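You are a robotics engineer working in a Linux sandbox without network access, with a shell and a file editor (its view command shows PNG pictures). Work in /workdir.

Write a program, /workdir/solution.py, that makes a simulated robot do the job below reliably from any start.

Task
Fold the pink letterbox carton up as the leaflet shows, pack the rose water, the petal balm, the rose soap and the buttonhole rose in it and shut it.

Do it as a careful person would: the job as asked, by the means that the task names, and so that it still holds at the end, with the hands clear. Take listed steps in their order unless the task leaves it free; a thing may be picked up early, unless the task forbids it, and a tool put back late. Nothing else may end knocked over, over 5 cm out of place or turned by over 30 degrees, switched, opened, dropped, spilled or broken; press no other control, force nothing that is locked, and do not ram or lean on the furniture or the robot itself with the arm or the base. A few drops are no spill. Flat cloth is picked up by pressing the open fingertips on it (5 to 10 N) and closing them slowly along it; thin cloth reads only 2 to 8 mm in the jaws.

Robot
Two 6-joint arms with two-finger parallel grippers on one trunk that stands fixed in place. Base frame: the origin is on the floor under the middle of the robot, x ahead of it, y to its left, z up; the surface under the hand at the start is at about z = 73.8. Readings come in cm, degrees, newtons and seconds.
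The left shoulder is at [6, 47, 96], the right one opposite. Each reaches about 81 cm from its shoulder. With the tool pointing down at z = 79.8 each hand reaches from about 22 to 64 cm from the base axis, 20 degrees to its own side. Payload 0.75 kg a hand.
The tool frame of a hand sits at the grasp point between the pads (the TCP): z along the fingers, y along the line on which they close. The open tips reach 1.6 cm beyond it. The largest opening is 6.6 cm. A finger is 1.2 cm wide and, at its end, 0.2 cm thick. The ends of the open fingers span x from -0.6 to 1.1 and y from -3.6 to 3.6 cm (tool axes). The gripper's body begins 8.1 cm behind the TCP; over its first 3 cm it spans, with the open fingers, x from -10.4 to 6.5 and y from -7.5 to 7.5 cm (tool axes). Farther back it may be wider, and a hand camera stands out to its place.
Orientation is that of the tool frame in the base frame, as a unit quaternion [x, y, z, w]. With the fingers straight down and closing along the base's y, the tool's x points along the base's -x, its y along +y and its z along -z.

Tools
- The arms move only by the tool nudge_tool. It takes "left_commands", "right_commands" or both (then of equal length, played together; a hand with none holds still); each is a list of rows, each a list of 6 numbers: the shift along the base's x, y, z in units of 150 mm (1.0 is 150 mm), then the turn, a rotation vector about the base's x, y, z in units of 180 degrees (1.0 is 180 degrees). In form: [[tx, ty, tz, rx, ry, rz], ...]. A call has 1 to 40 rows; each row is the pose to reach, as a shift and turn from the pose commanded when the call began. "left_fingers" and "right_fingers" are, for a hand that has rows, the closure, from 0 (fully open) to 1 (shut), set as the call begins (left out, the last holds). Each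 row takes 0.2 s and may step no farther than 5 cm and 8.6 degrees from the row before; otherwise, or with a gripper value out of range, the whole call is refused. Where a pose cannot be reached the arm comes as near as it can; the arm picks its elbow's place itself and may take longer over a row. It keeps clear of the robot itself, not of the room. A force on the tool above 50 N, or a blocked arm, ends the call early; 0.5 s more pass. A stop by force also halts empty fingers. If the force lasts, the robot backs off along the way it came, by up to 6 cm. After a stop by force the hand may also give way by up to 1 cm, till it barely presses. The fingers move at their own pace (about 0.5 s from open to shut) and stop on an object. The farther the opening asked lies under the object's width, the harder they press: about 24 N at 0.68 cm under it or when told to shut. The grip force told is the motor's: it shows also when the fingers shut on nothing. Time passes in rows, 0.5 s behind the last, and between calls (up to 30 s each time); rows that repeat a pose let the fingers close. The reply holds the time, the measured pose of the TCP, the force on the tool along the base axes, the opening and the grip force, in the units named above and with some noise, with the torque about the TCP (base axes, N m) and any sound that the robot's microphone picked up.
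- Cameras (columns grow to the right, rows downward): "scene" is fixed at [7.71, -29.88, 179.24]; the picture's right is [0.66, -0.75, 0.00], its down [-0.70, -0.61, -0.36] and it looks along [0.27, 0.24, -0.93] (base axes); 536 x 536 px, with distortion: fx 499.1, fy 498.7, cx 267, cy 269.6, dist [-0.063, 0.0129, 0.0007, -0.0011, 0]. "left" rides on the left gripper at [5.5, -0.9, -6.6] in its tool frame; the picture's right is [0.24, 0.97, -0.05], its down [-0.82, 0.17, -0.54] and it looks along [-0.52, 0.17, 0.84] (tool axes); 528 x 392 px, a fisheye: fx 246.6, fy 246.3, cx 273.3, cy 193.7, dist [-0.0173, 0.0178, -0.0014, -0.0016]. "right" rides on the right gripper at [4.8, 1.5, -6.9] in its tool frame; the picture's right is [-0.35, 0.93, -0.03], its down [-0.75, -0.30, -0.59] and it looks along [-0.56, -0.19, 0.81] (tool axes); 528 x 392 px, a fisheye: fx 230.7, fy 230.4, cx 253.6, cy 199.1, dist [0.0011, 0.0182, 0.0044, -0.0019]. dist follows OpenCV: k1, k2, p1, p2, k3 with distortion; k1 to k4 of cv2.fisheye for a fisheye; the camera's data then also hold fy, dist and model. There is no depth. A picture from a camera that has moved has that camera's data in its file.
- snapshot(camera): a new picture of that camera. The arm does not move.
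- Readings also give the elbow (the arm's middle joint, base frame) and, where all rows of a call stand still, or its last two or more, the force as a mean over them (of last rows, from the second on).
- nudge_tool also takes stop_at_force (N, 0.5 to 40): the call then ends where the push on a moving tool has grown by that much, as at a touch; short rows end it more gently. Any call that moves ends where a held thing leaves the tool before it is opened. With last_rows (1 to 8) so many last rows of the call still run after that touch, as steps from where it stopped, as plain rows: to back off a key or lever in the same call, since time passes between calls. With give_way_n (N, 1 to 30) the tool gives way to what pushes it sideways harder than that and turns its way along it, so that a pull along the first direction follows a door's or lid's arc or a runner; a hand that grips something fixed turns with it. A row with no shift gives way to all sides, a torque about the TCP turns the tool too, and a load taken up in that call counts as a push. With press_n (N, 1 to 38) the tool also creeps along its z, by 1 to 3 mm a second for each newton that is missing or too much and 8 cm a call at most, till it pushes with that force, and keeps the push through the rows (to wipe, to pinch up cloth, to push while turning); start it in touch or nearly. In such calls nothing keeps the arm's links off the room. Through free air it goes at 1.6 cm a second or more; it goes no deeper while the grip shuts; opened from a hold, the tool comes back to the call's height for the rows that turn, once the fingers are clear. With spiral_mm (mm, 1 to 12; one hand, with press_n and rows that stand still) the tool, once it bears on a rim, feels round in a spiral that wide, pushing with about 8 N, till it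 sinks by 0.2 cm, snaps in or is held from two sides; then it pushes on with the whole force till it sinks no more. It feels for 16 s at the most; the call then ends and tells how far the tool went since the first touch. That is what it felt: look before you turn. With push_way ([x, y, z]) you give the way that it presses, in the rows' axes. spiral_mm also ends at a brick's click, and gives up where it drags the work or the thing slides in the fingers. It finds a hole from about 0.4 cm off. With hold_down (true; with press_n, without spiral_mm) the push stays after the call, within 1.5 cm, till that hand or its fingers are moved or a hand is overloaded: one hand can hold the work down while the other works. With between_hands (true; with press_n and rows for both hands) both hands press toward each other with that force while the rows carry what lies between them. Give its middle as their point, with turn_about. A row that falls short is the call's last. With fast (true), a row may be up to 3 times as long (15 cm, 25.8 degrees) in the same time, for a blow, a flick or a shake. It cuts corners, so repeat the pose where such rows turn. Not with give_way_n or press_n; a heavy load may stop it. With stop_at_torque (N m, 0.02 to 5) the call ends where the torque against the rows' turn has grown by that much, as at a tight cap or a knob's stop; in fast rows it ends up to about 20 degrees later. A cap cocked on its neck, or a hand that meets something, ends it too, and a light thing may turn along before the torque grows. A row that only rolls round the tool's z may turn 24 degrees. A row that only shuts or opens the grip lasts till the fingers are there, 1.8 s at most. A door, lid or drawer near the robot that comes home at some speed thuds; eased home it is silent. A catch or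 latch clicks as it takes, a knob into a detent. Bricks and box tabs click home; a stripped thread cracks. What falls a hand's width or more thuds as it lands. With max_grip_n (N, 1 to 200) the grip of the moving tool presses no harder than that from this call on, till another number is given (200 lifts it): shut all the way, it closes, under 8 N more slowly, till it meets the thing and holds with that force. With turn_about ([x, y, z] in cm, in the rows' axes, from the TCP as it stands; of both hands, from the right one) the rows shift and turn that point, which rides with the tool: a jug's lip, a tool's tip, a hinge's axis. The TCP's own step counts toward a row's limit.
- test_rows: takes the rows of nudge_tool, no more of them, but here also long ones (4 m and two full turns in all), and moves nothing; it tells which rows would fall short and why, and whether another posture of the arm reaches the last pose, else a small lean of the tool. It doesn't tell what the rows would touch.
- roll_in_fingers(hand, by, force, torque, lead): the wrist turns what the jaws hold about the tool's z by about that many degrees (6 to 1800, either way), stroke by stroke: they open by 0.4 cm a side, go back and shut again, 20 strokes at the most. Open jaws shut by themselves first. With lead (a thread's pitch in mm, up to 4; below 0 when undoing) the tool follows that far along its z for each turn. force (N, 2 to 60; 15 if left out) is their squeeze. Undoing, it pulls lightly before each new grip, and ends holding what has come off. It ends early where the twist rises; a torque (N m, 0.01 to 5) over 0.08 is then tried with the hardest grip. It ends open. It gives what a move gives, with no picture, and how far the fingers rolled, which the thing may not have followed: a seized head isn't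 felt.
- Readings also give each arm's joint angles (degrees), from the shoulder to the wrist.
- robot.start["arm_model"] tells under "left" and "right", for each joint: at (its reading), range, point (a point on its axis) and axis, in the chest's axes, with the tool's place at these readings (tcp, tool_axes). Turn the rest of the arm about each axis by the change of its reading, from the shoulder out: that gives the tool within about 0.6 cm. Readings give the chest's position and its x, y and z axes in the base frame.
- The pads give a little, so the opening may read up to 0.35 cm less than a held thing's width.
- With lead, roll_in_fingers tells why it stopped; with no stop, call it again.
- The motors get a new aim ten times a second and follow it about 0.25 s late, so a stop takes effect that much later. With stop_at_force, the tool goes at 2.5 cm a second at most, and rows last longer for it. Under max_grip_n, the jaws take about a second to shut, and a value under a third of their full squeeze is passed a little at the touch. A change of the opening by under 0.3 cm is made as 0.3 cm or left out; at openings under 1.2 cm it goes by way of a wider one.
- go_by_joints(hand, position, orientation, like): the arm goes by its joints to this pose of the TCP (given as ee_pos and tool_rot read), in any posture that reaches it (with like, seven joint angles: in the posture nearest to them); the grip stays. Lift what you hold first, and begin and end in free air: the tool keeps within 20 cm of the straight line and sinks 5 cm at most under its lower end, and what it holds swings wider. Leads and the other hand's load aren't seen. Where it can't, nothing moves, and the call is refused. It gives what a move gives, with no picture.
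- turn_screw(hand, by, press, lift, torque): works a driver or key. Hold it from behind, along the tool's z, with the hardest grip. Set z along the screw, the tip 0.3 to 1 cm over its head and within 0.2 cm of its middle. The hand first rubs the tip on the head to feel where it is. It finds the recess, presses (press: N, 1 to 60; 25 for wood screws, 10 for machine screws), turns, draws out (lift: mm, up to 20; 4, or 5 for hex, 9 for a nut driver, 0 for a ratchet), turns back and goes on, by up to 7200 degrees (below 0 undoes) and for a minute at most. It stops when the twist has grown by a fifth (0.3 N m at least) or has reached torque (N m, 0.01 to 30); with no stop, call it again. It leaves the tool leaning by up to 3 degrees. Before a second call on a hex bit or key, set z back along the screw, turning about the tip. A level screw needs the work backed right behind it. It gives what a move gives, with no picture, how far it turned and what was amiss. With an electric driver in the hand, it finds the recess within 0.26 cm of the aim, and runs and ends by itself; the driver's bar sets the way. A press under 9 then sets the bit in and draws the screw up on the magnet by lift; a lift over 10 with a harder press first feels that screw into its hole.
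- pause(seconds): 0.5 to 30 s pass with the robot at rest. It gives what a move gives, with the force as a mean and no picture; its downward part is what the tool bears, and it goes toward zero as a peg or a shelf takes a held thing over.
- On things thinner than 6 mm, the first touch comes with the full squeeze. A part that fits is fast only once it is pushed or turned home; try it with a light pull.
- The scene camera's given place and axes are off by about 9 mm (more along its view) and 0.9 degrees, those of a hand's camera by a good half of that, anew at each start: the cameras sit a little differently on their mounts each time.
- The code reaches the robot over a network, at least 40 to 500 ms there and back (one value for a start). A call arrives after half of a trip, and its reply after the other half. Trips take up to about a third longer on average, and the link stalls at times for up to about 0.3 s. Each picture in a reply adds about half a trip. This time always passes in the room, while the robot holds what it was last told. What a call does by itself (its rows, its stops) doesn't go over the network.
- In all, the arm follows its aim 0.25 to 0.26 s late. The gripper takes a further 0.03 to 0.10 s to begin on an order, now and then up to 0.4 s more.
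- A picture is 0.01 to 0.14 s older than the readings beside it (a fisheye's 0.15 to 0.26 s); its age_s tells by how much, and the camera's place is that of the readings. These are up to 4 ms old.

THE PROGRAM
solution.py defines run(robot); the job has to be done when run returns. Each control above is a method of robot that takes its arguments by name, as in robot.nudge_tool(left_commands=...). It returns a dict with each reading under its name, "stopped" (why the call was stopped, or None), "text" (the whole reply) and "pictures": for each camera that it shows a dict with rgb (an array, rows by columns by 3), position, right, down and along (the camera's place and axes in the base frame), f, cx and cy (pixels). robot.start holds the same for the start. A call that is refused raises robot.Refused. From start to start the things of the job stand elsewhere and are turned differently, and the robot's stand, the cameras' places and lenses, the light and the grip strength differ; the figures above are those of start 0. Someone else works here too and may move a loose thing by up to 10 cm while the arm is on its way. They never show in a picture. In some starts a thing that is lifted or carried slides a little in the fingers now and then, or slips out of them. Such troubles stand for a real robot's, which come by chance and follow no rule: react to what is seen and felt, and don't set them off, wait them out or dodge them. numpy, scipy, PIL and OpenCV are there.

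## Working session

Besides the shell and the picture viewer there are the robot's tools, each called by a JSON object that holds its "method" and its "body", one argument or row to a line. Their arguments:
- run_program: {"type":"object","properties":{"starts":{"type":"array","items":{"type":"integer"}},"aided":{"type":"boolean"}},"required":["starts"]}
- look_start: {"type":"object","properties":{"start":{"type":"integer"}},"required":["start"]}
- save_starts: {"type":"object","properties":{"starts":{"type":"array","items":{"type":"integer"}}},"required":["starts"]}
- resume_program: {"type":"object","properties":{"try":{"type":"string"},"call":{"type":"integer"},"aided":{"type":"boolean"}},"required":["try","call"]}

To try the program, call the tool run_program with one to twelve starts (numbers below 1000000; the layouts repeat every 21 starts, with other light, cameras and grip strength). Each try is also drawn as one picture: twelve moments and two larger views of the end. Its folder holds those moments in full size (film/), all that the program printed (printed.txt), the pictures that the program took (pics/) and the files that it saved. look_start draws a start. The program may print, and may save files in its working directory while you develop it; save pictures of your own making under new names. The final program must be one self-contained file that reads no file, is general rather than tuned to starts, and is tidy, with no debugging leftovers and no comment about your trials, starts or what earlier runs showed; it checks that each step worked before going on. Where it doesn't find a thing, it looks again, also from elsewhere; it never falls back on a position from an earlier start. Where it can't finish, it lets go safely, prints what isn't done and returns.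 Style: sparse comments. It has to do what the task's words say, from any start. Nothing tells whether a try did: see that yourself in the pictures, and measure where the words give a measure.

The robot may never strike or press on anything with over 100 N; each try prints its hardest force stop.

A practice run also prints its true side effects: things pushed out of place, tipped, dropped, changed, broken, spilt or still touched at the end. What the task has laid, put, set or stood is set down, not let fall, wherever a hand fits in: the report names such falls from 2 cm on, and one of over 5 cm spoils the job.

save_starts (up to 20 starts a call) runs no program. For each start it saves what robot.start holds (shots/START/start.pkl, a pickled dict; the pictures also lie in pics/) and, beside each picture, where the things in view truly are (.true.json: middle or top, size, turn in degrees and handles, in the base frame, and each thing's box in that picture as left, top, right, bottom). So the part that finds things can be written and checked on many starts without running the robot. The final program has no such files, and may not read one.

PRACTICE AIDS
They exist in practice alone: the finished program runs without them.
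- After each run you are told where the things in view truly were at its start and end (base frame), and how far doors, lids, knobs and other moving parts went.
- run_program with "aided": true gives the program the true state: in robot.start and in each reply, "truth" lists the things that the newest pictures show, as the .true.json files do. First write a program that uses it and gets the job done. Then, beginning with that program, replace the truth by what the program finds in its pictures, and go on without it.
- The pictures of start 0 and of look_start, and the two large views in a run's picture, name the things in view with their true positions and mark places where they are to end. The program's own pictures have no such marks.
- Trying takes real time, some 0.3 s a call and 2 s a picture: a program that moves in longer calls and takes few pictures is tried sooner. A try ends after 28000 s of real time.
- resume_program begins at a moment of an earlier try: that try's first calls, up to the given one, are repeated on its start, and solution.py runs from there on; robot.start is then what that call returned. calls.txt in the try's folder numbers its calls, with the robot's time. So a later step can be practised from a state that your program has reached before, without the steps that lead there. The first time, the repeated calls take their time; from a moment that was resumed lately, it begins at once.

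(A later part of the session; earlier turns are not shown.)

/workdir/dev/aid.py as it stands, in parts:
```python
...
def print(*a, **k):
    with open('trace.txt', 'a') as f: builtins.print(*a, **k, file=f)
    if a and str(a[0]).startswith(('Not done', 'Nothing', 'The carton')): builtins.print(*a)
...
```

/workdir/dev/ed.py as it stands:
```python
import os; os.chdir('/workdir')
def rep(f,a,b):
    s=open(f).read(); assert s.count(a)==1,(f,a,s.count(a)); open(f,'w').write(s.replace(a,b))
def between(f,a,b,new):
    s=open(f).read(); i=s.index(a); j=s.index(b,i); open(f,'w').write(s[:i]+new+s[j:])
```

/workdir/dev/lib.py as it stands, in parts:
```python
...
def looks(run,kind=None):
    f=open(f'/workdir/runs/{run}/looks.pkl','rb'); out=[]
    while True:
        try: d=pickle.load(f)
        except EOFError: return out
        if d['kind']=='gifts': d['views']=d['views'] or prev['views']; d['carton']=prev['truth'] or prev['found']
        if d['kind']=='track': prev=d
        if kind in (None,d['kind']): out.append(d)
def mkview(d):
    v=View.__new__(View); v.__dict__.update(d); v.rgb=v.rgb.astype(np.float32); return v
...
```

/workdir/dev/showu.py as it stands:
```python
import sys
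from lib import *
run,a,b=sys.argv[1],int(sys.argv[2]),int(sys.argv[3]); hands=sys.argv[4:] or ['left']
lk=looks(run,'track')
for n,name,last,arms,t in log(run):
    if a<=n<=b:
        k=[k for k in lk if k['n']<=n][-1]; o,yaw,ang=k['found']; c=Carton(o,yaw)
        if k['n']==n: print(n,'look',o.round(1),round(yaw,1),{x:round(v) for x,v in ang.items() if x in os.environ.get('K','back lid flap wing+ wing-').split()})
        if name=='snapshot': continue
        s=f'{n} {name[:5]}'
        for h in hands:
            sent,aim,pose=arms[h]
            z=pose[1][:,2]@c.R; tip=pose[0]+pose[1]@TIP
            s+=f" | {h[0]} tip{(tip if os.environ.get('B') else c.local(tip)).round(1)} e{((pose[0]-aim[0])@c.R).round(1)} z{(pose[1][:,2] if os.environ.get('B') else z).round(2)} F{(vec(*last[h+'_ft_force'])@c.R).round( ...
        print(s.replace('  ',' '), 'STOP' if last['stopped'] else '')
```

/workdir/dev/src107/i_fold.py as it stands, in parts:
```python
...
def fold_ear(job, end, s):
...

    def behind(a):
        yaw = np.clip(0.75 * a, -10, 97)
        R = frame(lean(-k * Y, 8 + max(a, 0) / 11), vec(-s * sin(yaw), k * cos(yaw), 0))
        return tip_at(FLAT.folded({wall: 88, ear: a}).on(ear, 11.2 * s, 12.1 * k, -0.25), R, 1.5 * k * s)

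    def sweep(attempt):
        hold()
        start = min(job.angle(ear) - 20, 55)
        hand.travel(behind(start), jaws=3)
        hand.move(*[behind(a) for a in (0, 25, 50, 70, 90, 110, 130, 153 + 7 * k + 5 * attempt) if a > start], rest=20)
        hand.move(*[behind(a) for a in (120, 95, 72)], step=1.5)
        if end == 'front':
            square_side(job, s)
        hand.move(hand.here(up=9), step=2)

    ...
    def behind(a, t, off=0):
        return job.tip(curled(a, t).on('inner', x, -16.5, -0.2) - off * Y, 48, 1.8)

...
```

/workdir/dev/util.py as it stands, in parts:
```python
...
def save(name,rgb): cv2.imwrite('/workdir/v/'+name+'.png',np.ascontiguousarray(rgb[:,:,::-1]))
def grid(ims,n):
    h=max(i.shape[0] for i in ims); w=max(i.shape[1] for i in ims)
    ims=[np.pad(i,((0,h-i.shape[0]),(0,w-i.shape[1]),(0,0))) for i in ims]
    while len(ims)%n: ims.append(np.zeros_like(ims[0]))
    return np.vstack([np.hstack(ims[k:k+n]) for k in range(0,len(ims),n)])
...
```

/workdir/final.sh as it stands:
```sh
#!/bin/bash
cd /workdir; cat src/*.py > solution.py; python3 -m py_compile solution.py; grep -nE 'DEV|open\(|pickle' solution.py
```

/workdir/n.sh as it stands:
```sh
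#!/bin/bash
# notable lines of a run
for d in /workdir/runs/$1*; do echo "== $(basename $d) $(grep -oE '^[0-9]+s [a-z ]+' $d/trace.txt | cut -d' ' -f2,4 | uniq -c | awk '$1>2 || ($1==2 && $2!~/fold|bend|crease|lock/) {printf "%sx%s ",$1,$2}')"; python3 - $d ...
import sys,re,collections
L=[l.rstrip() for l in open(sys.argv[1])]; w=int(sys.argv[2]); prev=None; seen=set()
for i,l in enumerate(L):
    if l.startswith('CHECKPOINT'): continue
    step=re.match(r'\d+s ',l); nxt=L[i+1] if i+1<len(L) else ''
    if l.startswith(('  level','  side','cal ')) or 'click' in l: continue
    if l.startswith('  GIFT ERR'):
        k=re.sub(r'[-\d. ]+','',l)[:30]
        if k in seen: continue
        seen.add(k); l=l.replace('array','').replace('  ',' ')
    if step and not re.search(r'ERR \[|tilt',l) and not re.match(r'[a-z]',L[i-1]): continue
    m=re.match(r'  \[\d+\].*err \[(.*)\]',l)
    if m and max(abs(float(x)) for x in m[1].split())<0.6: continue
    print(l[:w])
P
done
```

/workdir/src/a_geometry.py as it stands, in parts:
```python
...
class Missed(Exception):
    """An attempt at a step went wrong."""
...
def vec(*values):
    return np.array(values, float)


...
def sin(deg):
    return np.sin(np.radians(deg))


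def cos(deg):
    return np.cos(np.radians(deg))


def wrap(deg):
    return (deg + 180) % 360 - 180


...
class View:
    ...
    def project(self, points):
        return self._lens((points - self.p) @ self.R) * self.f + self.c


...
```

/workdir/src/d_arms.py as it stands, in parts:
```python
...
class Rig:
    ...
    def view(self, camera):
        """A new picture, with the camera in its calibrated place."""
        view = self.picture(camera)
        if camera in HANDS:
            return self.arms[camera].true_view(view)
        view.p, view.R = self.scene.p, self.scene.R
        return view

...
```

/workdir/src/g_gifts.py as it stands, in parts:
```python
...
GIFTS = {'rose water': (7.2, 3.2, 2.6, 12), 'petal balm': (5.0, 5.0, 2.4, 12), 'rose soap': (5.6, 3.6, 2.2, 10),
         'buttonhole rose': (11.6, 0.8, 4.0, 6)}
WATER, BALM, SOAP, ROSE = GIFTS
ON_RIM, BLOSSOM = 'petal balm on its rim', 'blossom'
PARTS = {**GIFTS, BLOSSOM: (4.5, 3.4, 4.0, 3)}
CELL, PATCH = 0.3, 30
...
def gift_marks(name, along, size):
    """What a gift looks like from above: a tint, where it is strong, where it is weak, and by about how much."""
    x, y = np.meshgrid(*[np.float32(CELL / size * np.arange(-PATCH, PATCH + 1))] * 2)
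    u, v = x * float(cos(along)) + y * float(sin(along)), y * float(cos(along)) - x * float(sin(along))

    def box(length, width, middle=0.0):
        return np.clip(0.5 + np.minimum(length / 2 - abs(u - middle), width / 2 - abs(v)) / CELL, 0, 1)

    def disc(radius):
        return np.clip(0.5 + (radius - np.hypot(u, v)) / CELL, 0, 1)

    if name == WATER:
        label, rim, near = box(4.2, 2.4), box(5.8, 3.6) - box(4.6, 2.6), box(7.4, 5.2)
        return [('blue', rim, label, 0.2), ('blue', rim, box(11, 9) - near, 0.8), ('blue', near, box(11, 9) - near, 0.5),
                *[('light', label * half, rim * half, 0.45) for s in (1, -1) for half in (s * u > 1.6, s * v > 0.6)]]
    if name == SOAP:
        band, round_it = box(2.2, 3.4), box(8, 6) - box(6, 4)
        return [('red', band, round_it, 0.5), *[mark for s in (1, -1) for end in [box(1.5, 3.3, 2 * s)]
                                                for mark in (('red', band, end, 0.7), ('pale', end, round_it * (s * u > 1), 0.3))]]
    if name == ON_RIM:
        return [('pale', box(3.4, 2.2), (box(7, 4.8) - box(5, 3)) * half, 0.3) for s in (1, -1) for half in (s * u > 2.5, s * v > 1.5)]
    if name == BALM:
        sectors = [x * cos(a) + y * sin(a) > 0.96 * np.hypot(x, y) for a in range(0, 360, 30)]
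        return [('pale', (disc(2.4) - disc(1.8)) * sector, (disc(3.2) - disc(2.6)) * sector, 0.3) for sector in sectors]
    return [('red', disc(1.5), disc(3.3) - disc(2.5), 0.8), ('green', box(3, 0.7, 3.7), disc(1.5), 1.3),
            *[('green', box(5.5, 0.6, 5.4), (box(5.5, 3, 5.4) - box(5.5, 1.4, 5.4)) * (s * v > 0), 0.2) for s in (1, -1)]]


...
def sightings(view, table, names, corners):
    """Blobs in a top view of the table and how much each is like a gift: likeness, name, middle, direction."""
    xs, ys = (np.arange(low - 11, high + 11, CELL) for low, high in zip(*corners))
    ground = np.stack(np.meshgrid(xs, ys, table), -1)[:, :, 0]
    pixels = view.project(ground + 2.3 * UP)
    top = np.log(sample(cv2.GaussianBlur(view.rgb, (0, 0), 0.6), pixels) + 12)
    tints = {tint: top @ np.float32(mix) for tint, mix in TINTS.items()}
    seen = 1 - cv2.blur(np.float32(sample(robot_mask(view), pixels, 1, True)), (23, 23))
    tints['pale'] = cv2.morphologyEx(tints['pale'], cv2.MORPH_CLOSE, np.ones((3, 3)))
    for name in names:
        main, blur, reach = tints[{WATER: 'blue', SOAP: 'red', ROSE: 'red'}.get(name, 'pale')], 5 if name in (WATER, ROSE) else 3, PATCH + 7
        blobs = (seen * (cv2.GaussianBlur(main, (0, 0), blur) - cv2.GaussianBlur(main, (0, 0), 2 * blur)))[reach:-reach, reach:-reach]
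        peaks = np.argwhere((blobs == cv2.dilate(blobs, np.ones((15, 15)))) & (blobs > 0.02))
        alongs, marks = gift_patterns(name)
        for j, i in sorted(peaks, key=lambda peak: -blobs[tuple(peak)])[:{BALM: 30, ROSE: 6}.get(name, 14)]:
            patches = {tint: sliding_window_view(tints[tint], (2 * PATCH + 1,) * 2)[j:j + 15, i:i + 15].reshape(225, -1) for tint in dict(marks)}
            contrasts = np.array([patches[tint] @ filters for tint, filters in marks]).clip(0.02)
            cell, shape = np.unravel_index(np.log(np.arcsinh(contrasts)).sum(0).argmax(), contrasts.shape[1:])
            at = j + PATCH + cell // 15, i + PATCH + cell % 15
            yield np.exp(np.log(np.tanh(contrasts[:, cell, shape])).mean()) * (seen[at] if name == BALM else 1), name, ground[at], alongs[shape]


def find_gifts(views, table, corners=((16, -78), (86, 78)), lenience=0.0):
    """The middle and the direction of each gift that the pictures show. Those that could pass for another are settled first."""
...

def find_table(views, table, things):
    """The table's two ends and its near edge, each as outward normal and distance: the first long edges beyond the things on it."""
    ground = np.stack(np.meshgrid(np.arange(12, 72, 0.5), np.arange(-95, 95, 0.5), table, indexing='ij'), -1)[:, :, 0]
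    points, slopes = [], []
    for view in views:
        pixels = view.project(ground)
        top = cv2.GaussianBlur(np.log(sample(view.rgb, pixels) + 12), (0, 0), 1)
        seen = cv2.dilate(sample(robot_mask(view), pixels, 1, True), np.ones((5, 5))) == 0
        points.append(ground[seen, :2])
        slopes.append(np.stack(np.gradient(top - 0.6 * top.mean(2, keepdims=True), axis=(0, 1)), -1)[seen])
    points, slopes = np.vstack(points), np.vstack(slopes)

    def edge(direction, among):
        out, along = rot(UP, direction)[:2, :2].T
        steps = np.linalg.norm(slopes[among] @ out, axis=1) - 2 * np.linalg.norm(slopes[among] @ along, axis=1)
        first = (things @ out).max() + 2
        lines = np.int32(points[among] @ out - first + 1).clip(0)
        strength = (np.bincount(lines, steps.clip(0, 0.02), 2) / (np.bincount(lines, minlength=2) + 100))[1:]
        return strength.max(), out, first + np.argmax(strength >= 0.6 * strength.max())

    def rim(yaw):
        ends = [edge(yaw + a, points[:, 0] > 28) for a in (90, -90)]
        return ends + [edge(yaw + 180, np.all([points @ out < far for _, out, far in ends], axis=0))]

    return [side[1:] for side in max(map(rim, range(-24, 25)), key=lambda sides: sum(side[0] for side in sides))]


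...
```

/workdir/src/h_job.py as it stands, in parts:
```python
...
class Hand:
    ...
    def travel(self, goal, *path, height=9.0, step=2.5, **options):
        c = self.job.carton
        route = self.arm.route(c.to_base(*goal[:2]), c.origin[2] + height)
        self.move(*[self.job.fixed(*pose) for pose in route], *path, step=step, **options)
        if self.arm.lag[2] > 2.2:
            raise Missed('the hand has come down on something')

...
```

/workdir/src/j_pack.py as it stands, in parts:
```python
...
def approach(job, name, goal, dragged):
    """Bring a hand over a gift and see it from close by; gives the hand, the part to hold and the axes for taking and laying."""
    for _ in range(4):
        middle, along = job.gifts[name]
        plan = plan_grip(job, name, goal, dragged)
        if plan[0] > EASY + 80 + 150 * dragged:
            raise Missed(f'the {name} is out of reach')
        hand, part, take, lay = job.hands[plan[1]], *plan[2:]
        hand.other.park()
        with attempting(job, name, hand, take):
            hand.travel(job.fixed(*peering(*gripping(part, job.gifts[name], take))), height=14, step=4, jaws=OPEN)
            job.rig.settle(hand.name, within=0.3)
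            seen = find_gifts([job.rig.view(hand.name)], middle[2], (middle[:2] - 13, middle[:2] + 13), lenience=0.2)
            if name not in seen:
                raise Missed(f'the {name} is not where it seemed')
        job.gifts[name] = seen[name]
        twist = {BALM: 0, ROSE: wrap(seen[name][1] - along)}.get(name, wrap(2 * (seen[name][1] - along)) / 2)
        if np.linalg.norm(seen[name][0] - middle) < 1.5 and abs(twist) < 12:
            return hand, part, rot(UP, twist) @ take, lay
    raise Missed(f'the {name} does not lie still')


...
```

```bash
cd /workdir && ./n.sh 113 110
```

```text
== 113_start4205 3xslide 2x 
  [52]  rose at [ 68.1 -10.6] 0
GRIP 52 blossom True over 0.32 roll 0.34
  [60]  balm at [ 42.2 -26.6] 0
  [76]  rose at [ 60.  -22.9] 4
GRIP 76 buttonhole rose False over 0.14 roll 0.0
  [406] water at [42.5 46.3] 164
  [420]  balm at [ 52.1 -36.2] 0
  LIMIT 434 right reach 59.6 lo [   6.  -25.   32.  -26.   79. -112.] hi [ 62.  53. 113.  -3.  89.   4.]
  [438]  soap NOT SEEN
pack: the rose soap is not where it seemed
  inside {'ater': [4.8, -0.6], 'balm': [0.7, -1.5]}
  [451]  soap at [33.8 43. ] 76
  [467]  rose at [ 59.5 -26.8] 48
GRIP 467 buttonhole rose False over 0.0 roll 0.0
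  LIMIT 480 right reach 59.4 lo [  6. -25.  34.  -4.  88.   4.] hi [ 51.  51. 113.  -3.  94.  56.]
  inside {'ater': [4.8, -0.6], 'rose': [-0.5, 3.9], 'soap': [-5.6, -1.8], 'balm': [0.7, -1.5]}
The carton is folded, packed and shut.
== 113_start4208 2xslide 7xfold 
LAG 254 fold a back ear in [-0.3 -2.2  4. ]
fold a back ear in: the hand has come down on something
583s fold a back ea [266] [42.5  0. ] y9 back ear-=-55 a0.59
LAG 274 fold a back ear in [ 0.3 -1.7  4.2]
fold a back ear in: the hand has come down on something
610s fold a back ea [286] [42.9 -0.1] y9 back ear-=-57 a0.56
LAG 294 fold a back ear in [ 0.5 -1.4  4.3]
fold a back ear in: the hand has come down on something
638s fold a back ea [306] [43.2 -0.8] y9 back ear-=-57 a0.58
LAG 314 fold a back ear in [ 0.3 -1.5  4.2]
fold a back ear in: the hand has come down on something
666s fold a back ea [326] [43.4 -1.4] y8 back ear-=-57 a0.60
LAG 334 fold a back ear in [ 0.2 -1.5  4.2]
fold a back ear in: the hand has come down on something
694s fold a back ea [346] [43.7 -1.4] y8 back ear-=-65 a0.58
LAG 354 fold a back ear in [ 0.6 -1.5  4.3]
fold a back ear in: the hand has come down on something
722s fold a back ea [366] [43.6 -1.4] y7 back ear-=-72 a0.59
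LAG 374 fold a back ear in [ 1.  -1.6  4.4]
fold a back ear in: the hand has come down on something
750s fold a back ea [386] [43.9 -1.3] y7 back ear-=-78 a0.54
Not done: folding the carton, packing the gifts, shutting the lid (could not fold a back ear in).
  LIMIT 393 right reach 59.7 lo [44. 40. 31. -1. 87. 34.] hi [ 44.  45.  52.  -1. 105.  34.]
== 113_start6301 2xslide 2x 
  [51]  rose at [ 59.4 -15.6] 32
GRIP 51 buttonhole rose False over 0.41 roll 0.0
  [63]  balm at [ 36.2 -21.8] 0
  [280]  balm at [ 43.7 -34.1] 0
  [400] water at [32.6 52.3] 176
  [416]  balm at [ 62.3 -22.1] 0
pack: the jaws shut to 0.0 cm
  inside {'ater': [5.5, -1.1]}
  [433]  balm at [ 68.3 -30.2] 0
  [451]  soap at [40.1 61.9] 36
  LIMIT 463 left reach 59.5 lo [ -41.  -25.   33.  -18.   76. -122.] hi [ -5.  50. 112.   4.  91.  -6.]
  [465]  rose at [ 56. -32.] 28
GRIP 465 buttonhole rose False over 0.0 roll 0.0
  inside {'ater': [5.5, -1.1], 'rose': [-1.1, 3.8], 'soap': [-4.9, -2.4], 'balm': [0.8, -1.8]}
The carton is folded, packed and shut.
== 113_start6305 2x 
  [52]  rose at [ 68.4 -10.6] 0
GRIP 52 blossom True over 0.41 roll 0.17
  [60]  balm at [ 41.9 -26.6] 0
  [78]  rose at [ 60.9 -23.1] 356
GRIP 78 buttonhole rose False over 0.28 roll 0.0
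  [345] water NOT SEEN
pack: the rose water is not where it seemed
  [358] water at [44.9 36.7] 164
  [372]  balm at [ 52.1 -35.9] 0
  LIMIT 384 right reach 59.8 lo [   6.  -25.   30.  -26.   80. -112.] hi [ 63.  54. 112.  -3.  89.   4.]
  [388]  soap at [33.5 43. ] 80
  [402]  rose at [ 59.6 -29. ] 84
GRIP 402 buttonhole rose False over 0.0 roll 0.0
  inside {'ater': [4.9, -0.8], 'rose': [-0.6, 4.2], 'soap': [-5.2, -2.5], 'balm': [1.1, -1.7]}
The carton is folded, packed and shut.
== 113_start6307 3xslide 2x 
  [51] water at [56.6 26.5] 96
  [64]  balm at [33.8 30.1] 0
  [295]  balm at [40.4 34. ] 0
  [413] water at [53.9 32.2] 136
  [430]  balm at [47.9 42.1] 0
  [444]  soap at [ 31.1 -52.4] 4
  [458]  rose at [ 54.5 -52.6] 20
GRIP 458 buttonhole rose False over 0.14 roll 0.0
  inside {'ater': [5.0, 2.0], 'rose': [0.3, -3.4], 'soap': [-5.1, 3.3], 'balm': [0.4, 2.2]}
The carton is folded, packed and shut.
== 113_start6313 2x 
  [51]  rose at [ 57.5 -31.4] 332
GRIP 51 buttonhole rose False over 0.0 roll 0.0
  [65]  soap at [26.6 28.6] 40
  [80]  balm at [59.  27.4] 0
  !! 218 {'stopped in row 3 (left hand)': 'the held thing left the tool; the commanded pose is now the measure
  [241] water at [ 43.1 -35.6] 80
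  [358] water at [ 48.2 -44. ] 172
  [372]  balm at [51.8 30.1] 0
  [386]  soap NOT SEEN
pack: the rose soap is not where it seemed
  inside {'ater': [5.5, -0.7], 'soap': [3.1, -2.9], 'balm': [-0.1, -1.9]}
  [399]  soap at [25.1 29.8] 40
  [409]  soap NOT SEEN
pack: the rose soap is not where it seemed
  inside {'ater': [5.8, -0.9], 'soap': [3.2, -3.2], 'balm': [-0.1, -1.9]}
  [421]  rose at [ 56.4 -36. ] 20
GRIP 421 buttonhole rose False over 0.0 roll 0.0
  [436]  soap NOT SEEN
pack: the rose soap is not where it seemed
  inside {'ater': [5.5, -1.0], 'rose': [-0.3, 4.0], 'soap': [3.2, -3.2], 'balm': [-0.4, -2.0]}
  [448]  soap NOT SEEN
pack: the rose soap is not where it seemed
  inside {'ater': [5.5, -0.7], 'rose': [-0.3, 4.0], 'soap': [3.2, -2.9], 'balm': [-0.1, -1.9]}
  [460]  soap NOT SEEN
pack: the rose soap is not where it seemed
  inside {'ater': [5.5, -0.7], 'rose': [-0.3, 4.0], 'soap': [3.2, -3.2], 'balm': [-0.1, -1.9]}
  [472]  soap at [31.1 26.2] 40
  [481]  soap at [32.9 29.4] 40
  inside {'ater': [5.5, -0.7], 'rose': [-0.3, 4.0], 'soap': [-5.1, -2.5], 'balm': [0.5, -1.8]}
The carton is folded, packed and shut.
== 113_start6320 2xslide 2x 
  [52]  soap NOT SEEN
make room: the rose soap is not where it seemed
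  [65]  soap at [34.1 29.8] 60
  LIMIT 308 right reach 43.5 lo [45. -2. 99. -3. 28. 64.] hi [ 57.  15. 128.  13.  63. 172.]
  [356] water at [ 49.7 -44.9] 92
  [373]  balm at [41.3 44.2] 0
  [390]  soap at [33.8 34.6] 68
  [408]  rose at [ 57.5 -34.4] 8
GRIP 408 buttonhole rose False over 0.0 roll 0.0
  inside {'ater': [-5.3, -1.7], 'rose': [0.3, 4.0], 'soap': [4.8, -2.0], 'balm': [-1.0, -1.5]}
The carton is folded, packed and shut.
== 113_start6326 2x 
  [52]  rose at [ 67.5 -10.7] 0
GRIP 52 blossom True over 0.32 roll -0.34
  [61]  balm at [ 41.9 -26.6] 0
  [78]  rose at [ 60.6 -23.2] 0
GRIP 78 buttonhole rose False over 0.14 roll 0.0
  !! 227 {'stopped in row 2 (left hand)': 'the held thing left the tool; the commanded pose is now the measure
  [350] water at [42.2 46.3] 164
  [367]  balm at [ 52.1 -36.2] 0
  LIMIT 380 right reach 59.6 lo [   6.  -25.   32.  -26.   79. -111.] hi [ 62.  52. 112.  -3.  89.   4.]
  [383]  soap NOT SEEN
pack: the rose soap is not where it seemed
  inside {'ater': [5.3, -1.0], 'balm': [1.1, -1.7]}
  [397]  soap at [33.8 43. ] 76
  LIMIT 412 left reach 59.9 lo [ -40.  -25.   29.  -22.   75. -120.] hi [ -5.  55. 113.  -1.  88.  -5.]
  [414]  rose at [ 60.3 -28. ] 84
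GRIP 414 buttonhole rose False over 0.0 roll 0.0
  inside {'ater': [5.6, -0.9], 'rose': [-0.7, 4.2], 'soap': [-5.4, -2.9], 'balm': [1.1, -1.7]}
The carton is folded, packed and shut.
```

```bash
cd /workdir; export OMP_NUM_THREADS=1 OPENBLAS_NUM_THREADS=1; python3 dev/showu.py 113_start4208 247 258 | cut -c1-230; grep -E '^[0-9]+s|^cal' runs/113_start4208/trace.txt | head -22 | cut -c1-120; cat dev/vp.py; python3 - <<'E'
from PIL import Image
import glob,json
d='runs/107_start4208/pics/'
W=Image.new('RGB',(528*3,392))
for k,n in enumerate(['000_right','287_right','286_left']): W.paste(Image.open(d+n+'.png'),(528*k,0))
W.resize((1188,294)).save('v/p112.png')
E
```

```text
247 nudge | l tip[-15.5 51.4 30.2] e[-0.1 -0.  0.5] z[ 0.03 0.  -1. ] F[ 1. 0. -4.] o6.6 g0.0 
248 nudge | l tip[-15.5 51.4 30.2] e[-0.1 -0.  0.5] z[ 0.03 0.  -1. ] F[ 2. -1. -3.] o6.6 g0.0 
249 nudge | l tip[-15.5 51.4 30.2] e[-0.1 -0.  0.5] z[ 0.03 0.  -1. ] F[ 1. 0. -5.] o6.6 g0.0 
253 nudge | l tip[-5.6 46.4 30.2] e[-0.1 -0.  0.5] z[ 0.03 -0.  -1. ] F[ 2. -1. -4.] o6.6 g0.0 
254 nudge | l tip[-13.2  7.6  5.1] e[-0.6 -2.1 4. ] z[ 0.02 -0.22 -0.97] F[-10.  8. 39.] o2.84 g0.1 
255 nudge | l tip[-13.  9.5  1. ] e[-0.4 -0.3 0. ] z[ 0.  -0.14 -0.99] F[ 0. -1. 3.] o2.99 g0.1 
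256 nudge | l tip[-13.1  9.5  0.9] e[-0. -0.1 -0.1] z[ 0.  -0.15 -0.99] F[ 1. -2. 2.] o2.99 g0.0 
257 nudge | l tip[-13.2  9.6  0.9] e[-0.2 0.1 -0.2] z[-0.  -0.14 -0.99] F[-1. 4. 2.] o6.6 g0.2 
258 nudge | l tip[-13.  9.8 11.1] e[ 0. -0.  0.1] z[ 0.  -0.14 -0.99] F[ 0. -1. -6.] o6.6 g0.1 
175s slide the cart [104] [44.  -7.5] y7  a0.71 
209s slide the cart [130] [43.7 -6.6] y0  a0.70 
261s lift a side [149] [43.6 -6.9] y-0 side+=28 front ear+=41 a0.76 
296s stand a side u [161] [43.6 -6.8] y-1 side+=93 front ear+=-28 back ear+=-37 a0.64 
335s lift a side [174] [43.6 -6.9] y-1 side-=27 front ear-=42 a0.67 
370s stand a side u [186] [43.6 -6.8] y-0 side-=94 front ear-=-32 back ear-=-43 a0.61 
400s fold a front e [196] [43.6 -6.8] y-0 front ear-=85 side-=92 a0.58 
434s fold a front e [207] [43.5 -7. ] y-1 front ear+=81 side+=93 a0.64 
475s lift the front [220] [43.5 -6.8] y-1 front=38 top=28 inner=4 a0.54 
523s lock the front [237] [43.8 -6.8] y-1 front=90 top=90 inner=89 a0.59 
556s slide the cart [252] [42.5  0. ] y9  a0.62 
583s fold a back ea [266] [42.5  0. ] y9 back ear-=-55 a0.59 
610s fold a back ea [286] [42.9 -0.1] y9 back ear-=-57 a0.56 
638s fold a back ea [306] [43.2 -0.8] y9 back ear-=-57 a0.58 
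666s fold a back ea [326] [43.4 -1.4] y8 back ear-=-57 a0.60 
694s fold a back ea [346] [43.7 -1.4] y8 back ear-=-65 a0.58 
722s fold a back ea [366] [43.6 -1.4] y7 back ear-=-72 a0.59 
750s fold a back ea [386] [43.9 -1.3] y7 back ear-=-78 a0.54 
import sys
from lib import *
ims=[]
for a in sys.argv[1:]:
    run,n,cam=a.split(':')
    d=min((d for d in looks(run)),key=lambda d:abs(d['n']-int(n)))
    v=mkview(d['views'][min(int(cam),len(d['views'])-1)]); im=v.rgb.astype(np.uint8)
    if not v.fisheye: im=crop(v,Carton(*(d.get('found') if d['kind']=='track' else d['carton'])),cv2.resize(im,None,fx=2,fy=2,interpolation=cv2.INTER_CUBIC))
    ims.append(im)
save('vp',grid(ims,min(3,len(ims))))
```

View /workdir/v/p112.png

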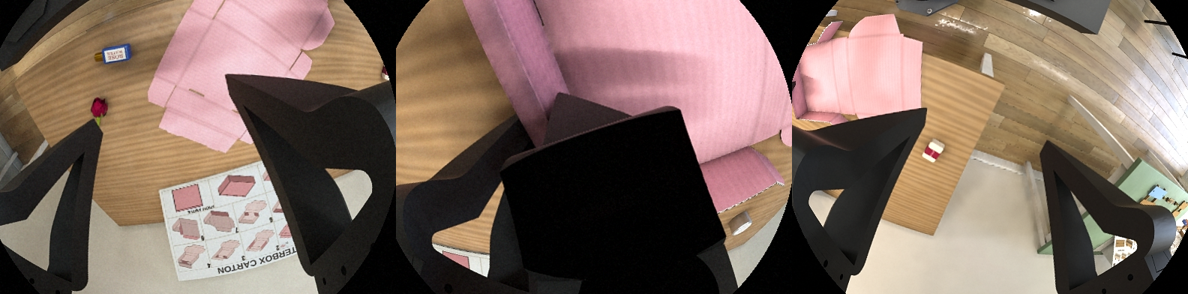

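```bash
cd /workdir && export OMP_NUM_THREADS=1 OPENBLAS_NUM_THREADS=1; cat dev/vz.py | head -20; cd dev && python3 vz.py 113_start4208:252:0 113_start4208:266:1 113_start4208:266:0; ls -t ../v | head -2
```

```text
import sys
from lib import *
ims=[]
for a in sys.argv[1:]:
    run,n,k=a.split(':'); d=[d for d in looks(run,'track') if d['n']==int(n)][0]; v=mkview(d['views'][int(k)]); c=Carton(*(d['truth'] if not os.environ.get('F') else d['found']))
    s=1.5 if v.fisheye else 3
    im=cv2.resize((255*(v.rgb/255)**.7).astype(np.uint8),None,fx=s,fy=s,interpolation=cv2.INTER_CUBIC)
    for p in (v.project(Sight(v).edges(c)[0])+.5)*s-.5:
        if abs(p).max()<5000: cv2.circle(im,(int(round(p[0])),int(round(p[1]))),1,(0,255,0),-1)
    ims.append(im[:,100:688] if v.fisheye else crop(v,c,im,98,3))
save('l',grid(ims,min(3,len(ims))))
p112.png
p110.pngTraceback (most recent call last):
  File "/workdir/dev/vz.py", line 5, in <module>
    run,n,k=a.split(':'); d=[d for d in looks(run,'track') if d['n']==int(n)][0]; v=mkview(d['views'][int(k)]); c=Carton(*(d['truth'] if not os.environ.get('F') else d['found']))
                                                                                                                  ~~~~~~^^^^^^^^^^^^^^^^^^^^^^^^^^^^^^^^^^^^^^^^^^^^^^^^^^^^^^^^^^
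TypeError: lib.Carton() argument after * must be an iterable, not NoneType
```

View /workdir/v/vz.png

```text
The path /workdir/v/vz.png does not exist. Please provide a valid path.
```

```bash
cd /workdir/dev && export OMP_NUM_THREADS=1 OPENBLAS_NUM_THREADS=1; F=1 python3 vz.py 113_start4208:252:0 113_start4208:266:1 113_start4208:266:0 && python3 -c "
from PIL import Image
im=Image.open('../v/l.png'); im.resize((im.width*3//4,im.height*3//4),Image.LANCZOS).save('../v/l2.png')"
```

```text
(no output)
```

View /workdir/v/l2.png

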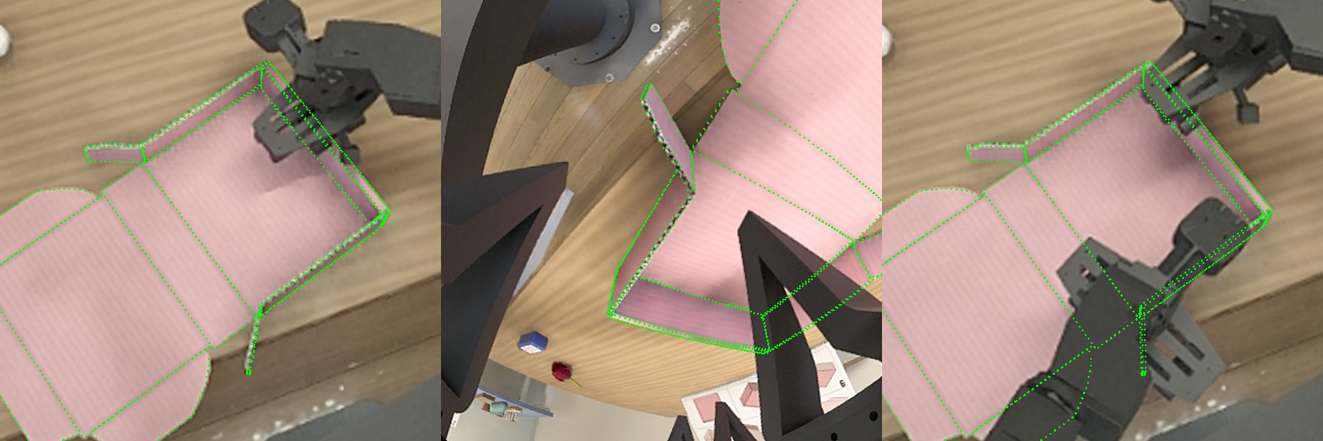

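```bash
cd /workdir && export OMP_NUM_THREADS=1 OPENBLAS_NUM_THREADS=1; python3 - <<'E'
import sys; sys.path.insert(0,'dev')
from ed import *
f='src/i_fold.py'
rep(f,'''    def behind(a):
        yaw = np.clip''','''    def behind(a, jaws=3):
        yaw = np.clip''')
rep(f,'R, 1.5 * k * s)','R, jaws / 2 * k * s)')
rep(f,'hand.travel(behind(start), jaws=3)','hand.travel(behind(start, 5), jaws=5)')
rep(f,'if a > start], rest=20)','if a > start], jaws=3, rest=20)')
E
cat dev/lib.py | head -30; cat > dev/evc2.py <<'E'
import sys
from lib import *
ims=[]
for run in sorted(glob.glob('/workdir/runs/113_*')):
    run=run.split('/')[-1]
    for d in looks(run,'close'):
        if d['name'] in d['found']: continue
        v=mkview(d['views'][0]); z=d['carton'][0][2]; p=d['prior']
        S=sorted(sightings(v,z,GIFTS,(p-13,p+13)),key=lambda s:-s[0])
        print(run[9:],d['n'],d['name'][-5:],p.round(),[(s[1][-5:],round(float(s[0]),2),(s[2][:2]-p).round().tolist()) for s in S[:4] if s[0]>0.4])
        im=v.rgb.astype(np.uint8).copy(); q=v.project(vec(*p,z+2)); cv2.circle(im,(int(q[0]),int(q[1])),4,(0,255,0),-1)
        ims.append(cv2.resize(im,None,fx=.6,fy=.6,interpolation=cv2.INTER_AREA))
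save('l',grid(ims,5))
E
cd dev; python3 evc2.py
```

```text
import glob as _g
for _f in sorted(_g.glob('/workdir/src/*.py')): exec(compile(open(_f).read(),_f,'exec'))
from util import loadpic,truths,start,save,grid,lastrun,pickle,json,glob,os
def overlay(view,carton,scale=1,col=(0,255,0)):
    im=cv2.resize(view.rgb.astype(np.uint8),None,fx=scale,fy=scale,interpolation=cv2.INTER_CUBIC)
    for p in (view.project(carton.edges()[0])+0.5)*scale-0.5:
        if abs(p).max()<5000: cv2.circle(im,(int(round(p[0])),int(round(p[1]))),0 if scale==1 else 1,col,-1)
    return im
exec(open('/workdir/dev/devtail.py').read())

def log(run):
    f=open(glob.glob(f'/workdir/runs/{run:03d}_*/log.pkl')[0] if isinstance(run,int) else f'/workdir/runs/{run}/log.pkl','rb'); out=[]
    while True:
        try: out.append(pickle.load(f))
        except EOFError: return out
def looks(run,kind=None):
    f=open(f'/workdir/runs/{run}/looks.pkl','rb'); out=[]
    while True:
        try: d=pickle.load(f)
        except EOFError: return out
        if d['kind']=='gifts': d['views']=d['views'] or prev['views']; d['carton']=prev['truth'] or prev['found']
        if d['kind']=='track': prev=d
        if kind in (None,d['kind']): out.append(d)
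def mkview(d):
    v=View.__new__(View); v.__dict__.update(d); v.rgb=v.rgb.astype(np.float32); return v
def crop(view,carton,im,half=98,scale=2):
    u,v=(view.project(carton.at(0,5,0))*scale).astype(int); h=half*scale
    im=np.pad(im,((h,h),(h,h),(0,0))); return im[v:v+2*h,u:u+2*h]
4205 438  soap [34. 43.] [(' soap', 0.52, [0.0, 0.0])]
6305 345 water [42. 46.] [('water', 0.59, [2.0, -10.0])]
6313 386  soap [32. 30.] [(' soap', 0.42, [0.0, 0.0])]
6313 409  soap [32. 27.] []
6313 436  soap [31. 26.] []
6313 448  soap [31. 26.] [(' soap', 0.41, [-9.0, 12.0]), (' balm', 0.4, [-0.0, 1.0])]
6313 460  soap [31. 26.] []
6320 52  soap [34. 30.] [(' soap', 0.51, [0.0, -0.0])]
6326 383  soap [33. 43.] [(' soap', 0.47, [0.0, 0.0])]
```

View /workdir/v/l.png

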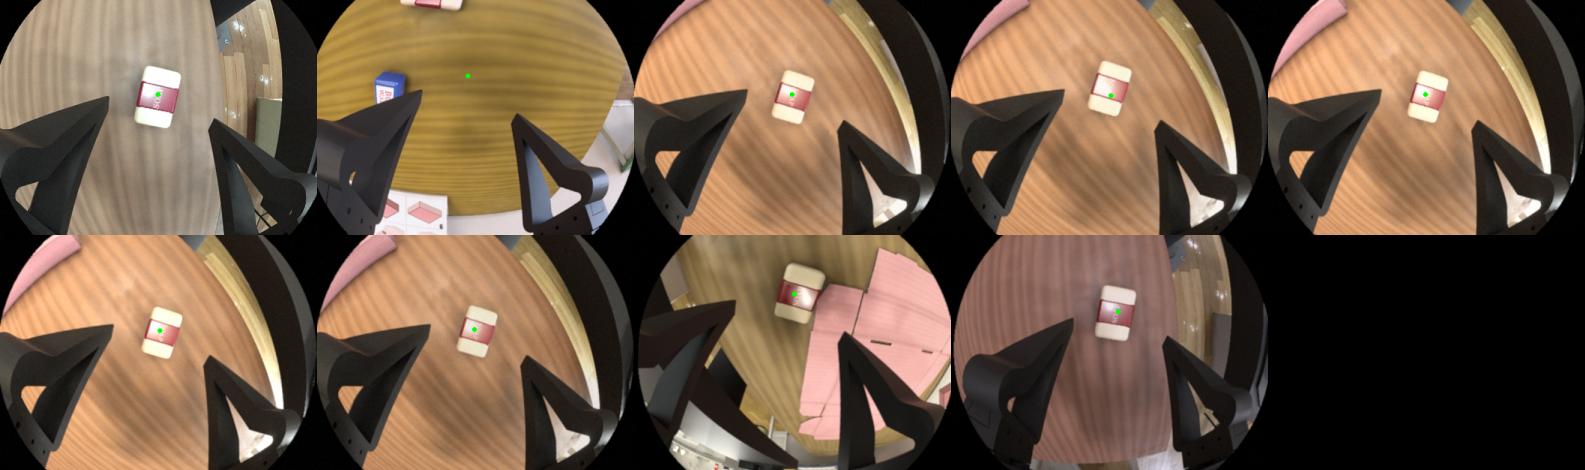

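```bash
cd /workdir && export OMP_NUM_THREADS=1 OPENBLAS_NUM_THREADS=1; python3 - <<'E'
import sys; sys.path.insert(0,'dev')
from ed import *
f='src/g_gifts.py'
rep(f,"ON_RIM, BLOSSOM = 'petal balm on its rim', 'blossom'","ON_RIM, GLEAMING, BLOSSOM = 'petal balm on its rim', 'rose soap with a gleam on its band', 'blossom'")
rep(f,'''    if name == ON_RIM:
''','''    if name == GLEAMING:
        round_it = box(8, 6) - box(6, 4)
        return [mark for s in (1, -1) for end in [box(1.3, 3.2, 2.05 * s)] for mark in (
            ('red', box(2.4, 3.4), end, 0.2), ('red', box(2.4, 3.4) * (s * u > 0), end, 0.2), ('pale', end, round_it * (s * u > 3), 0.3),
            *[('pale', end * (t * v > 0.6), round_it * (s * u > 1) * (t * v > 2), 0.3) for t in (1, -1)])]
    if name == ON_RIM:
''')
rep(f,'''        main, blur, reach = tints[{WATER: 'blue', SOAP: 'red', ROSE: 'red'}.get(name, 'pale')], 5 if name in (WATER, ROSE) else 3, PATCH + 7
''','''        main = tints[{WATER: 'blue', SOAP: 'red', ROSE: 'red'}.get(name, 'pale')]
        blur, reach = 5 if name in (WATER, ROSE, GLEAMING) else 3, PATCH + 7
''')
E
cat > dev/evc3.py <<'E'
import sys
from lib import *
T=[];Fs=[]
for run in sorted(glob.glob('/workdir/runs/113_*')+glob.glob('/workdir/runs/10[123]_*')):
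    run=run.split('/')[-1]
    if not os.path.exists(f'/workdir/runs/{run}/looks.pkl'): continue
    for d in looks(run,'close'):
        v=mkview(d['views'][0]); z=d['carton'][0][2]; p=d['prior']
        S=sorted(sightings(v,z,[GLEAMING],(p-13,p+13)),key=lambda s:-s[0])
        at=d['found'][SOAP][0][:2] if SOAP in d['found'] else p if d['name']==SOAP else None
        if d['name']==SOAP:
            s=next((s for s in S if np.linalg.norm(s[2][:2]-at)<2),None)
            if SOAP in d['found']: T.append((round(float(s[0]),2),round(float(np.linalg.norm(s[2][:2]-at)),1),abs(wrap(2*(s[3]-d['found'][SOAP][1])))//2) if s else (0,0,0))
            else: print('missed before',run,d['n'],s and (round(float(s[0]),2),(s[2][:2]-at).round(1),s[3]))
        for s in S:
            if at is None or np.linalg.norm(s[2][:2]-at)>3:
                near=[n[-5:] for n,g in d['found'].items() if np.linalg.norm(g[0]-s[2])<3]
                Fs.append((round(float(s[0]),2),run[9:],d['n'],*near))
print(len(T),sorted(T)[:8],np.max(T,0)); print(sorted(Fs)[::-1][:6]); print([f for f in sorted(Fs)[::-1] if len(f)==3][:8])
E
cd dev; python3 evc3.py
```

```text
missed before 101_start215 349 (0.94, array([-0.3,  0.3]), 80)
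missed before 103_start1034 369 (0.89, array([-0.3,  0.3]), 80)
missed before 113_start4205 438 (0.89, array([0. , 0.3]), 76)
missed before 113_start6313 386 (0.91, array([0. , 0.3]), 40)
missed before 113_start6313 409 (0.85, array([-0.3, -0.6]), 40)
missed before 113_start6313 436 (0.9, array([-0. ,  0.3]), 40)
missed before 113_start6313 448 (0.92, array([-0. ,  0.3]), 40)
missed before 113_start6313 460 (0.89, array([-0. ,  0.3]), 40)
missed before 113_start6320 52 (0.91, array([ 0., -0.]), 64)
missed before 113_start6326 383 (0.92, array([0. , 0.3]), 80)
69 [(0, 0, 0), (0, 0, 0), (0, 0, 0), (0, 0, 0), (0, 0, 0), (0, 0, 0), (0, 0, 0), (0, 0, 0)] [ 1.   1.3 32. ]
[(0.89, '1045', 361), (0.89, '1032', 375), (0.88, '6301', 465), (0.87, '1021', 65), (0.87, '1010', 51), (0.86, '210', 388)]
[(0.89, '1045', 361), (0.89, '1032', 375), (0.88, '6301', 465), (0.87, '1021', 65), (0.87, '1010', 51), (0.86, '210', 388), (0.85, '1021', 65), (0.84, '216', 421)]
```

```bash
cd /workdir && export OMP_NUM_THREADS=1 OPENBLAS_NUM_THREADS=1; python3 - <<'E'
import sys; sys.path.insert(0,'dev')
from ed import *
rep('src/g_gifts.py','''def find_table(''','''def find_again(view, name, middle):
    """A gift's middle and direction in a picture taken from close by, if it is still near its place."""
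    seen = find_gifts([view], middle[2], (middle[:2] - 13, middle[:2] + 13), lenience=0.2)
    if name == SOAP and name not in seen:
        gleams = sightings(view, middle[2], [GLEAMING], (middle[:2] - 1, middle[:2] + 1))
        likeness, _, at, along = max(gleams, key=lambda s: s[0], default=[0] * 4)
        return (at, along) if likeness > 0.8 else None
    return seen.get(name)


def find_table(''')
between('src/j_pack.py','            seen = find_gifts([job.rig.view(hand.name)]','            return hand, part, rot','''            seen = find_again(job.rig.view(hand.name), name, middle)
            if not seen:
                raise Missed(f'the {name} is not where it seemed')
        job.gifts[name] = seen
        twist = {BALM: 0, ROSE: wrap(seen[1] - along)}.get(name, wrap(2 * (seen[1] - along)) / 2)
        if np.linalg.norm(seen[0] - middle) < 1.5 and abs(twist) < 12:
''')
E
cat > dev/evc3.py <<'E'
import sys
from lib import *
T=[];Fs=[]
def G(v,z,p): return max(sightings(v,z,[GLEAMING],(p-1,p+1)),key=lambda s:s[0],default=[0,0,vec(0,0,0),0])
for run in sorted(glob.glob('/workdir/runs/113_*')+glob.glob('/workdir/runs/10[123]_*')):
    run=run.split('/')[-1]
    if not os.path.exists(f'/workdir/runs/{run}/looks.pkl'): continue
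    for d in looks(run,'close'):
        if d['name']!=SOAP: continue
        v=mkview(d['views'][0]); z=d['carton'][0][2]; p=d['prior']
        if SOAP in d['found']:
            at,al=d['found'][SOAP]; s=G(v,z,at[:2]+[.5,-.5])
            T.append((round(float(s[0]),2),round(float(np.linalg.norm(s[2][:2]-at[:2])),1),abs(wrap(2*(s[3]-al)))//2)); p=at[:2]
        else:
            r=find_again(v,SOAP,vec(*p,z)); print(run[9:],r and ((r[0][:2]-p).round(1).tolist(),r[1]),end='; ')
        Fs+=[round(float(G(v,z,p+8*vec(cos(a),sin(a)))[0]),2) for a in (0,90,180,270)]
print(); print(len(T),sorted(T)[:4],np.max(T,0)); print(len(Fs),sorted(Fs)[::-1][:6])
E
cd dev; python3 evc3.py
```

```text
215 ([-0.3, 0.3], 80); 1034 ([-0.3, 0.3], 80); 4205 ([0.0, 0.3], 76); 6313 ([0.0, 0.3], 40); 6313 ([-0.3, -0.6], 40); 6313 ([0.0, 0.3], 40); 6313 ([0.0, 0.3], 40); 6313 ([0.0, 0.3], 40); 6320 ([0.0, 0.0], 64); 6326 ([0.0, 0.3], 80); 
69 [(0.0, 38.0, 28), (0.0, 38.1, 28), (0.0, 40.7, 40), (0.0, 46.9, 28)] [ 1.  72.3 84. ]
316 [0.71, 0.7, 0.7, 0.69, 0.64, 0.62]
```

```bash
cd /workdir && ./final.sh; cp solution.py dev/clean114.py; python3 -m pyflakes solution.py 2>/dev/null; awk 'length>150' solution.py
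```

```text
(no output)
```

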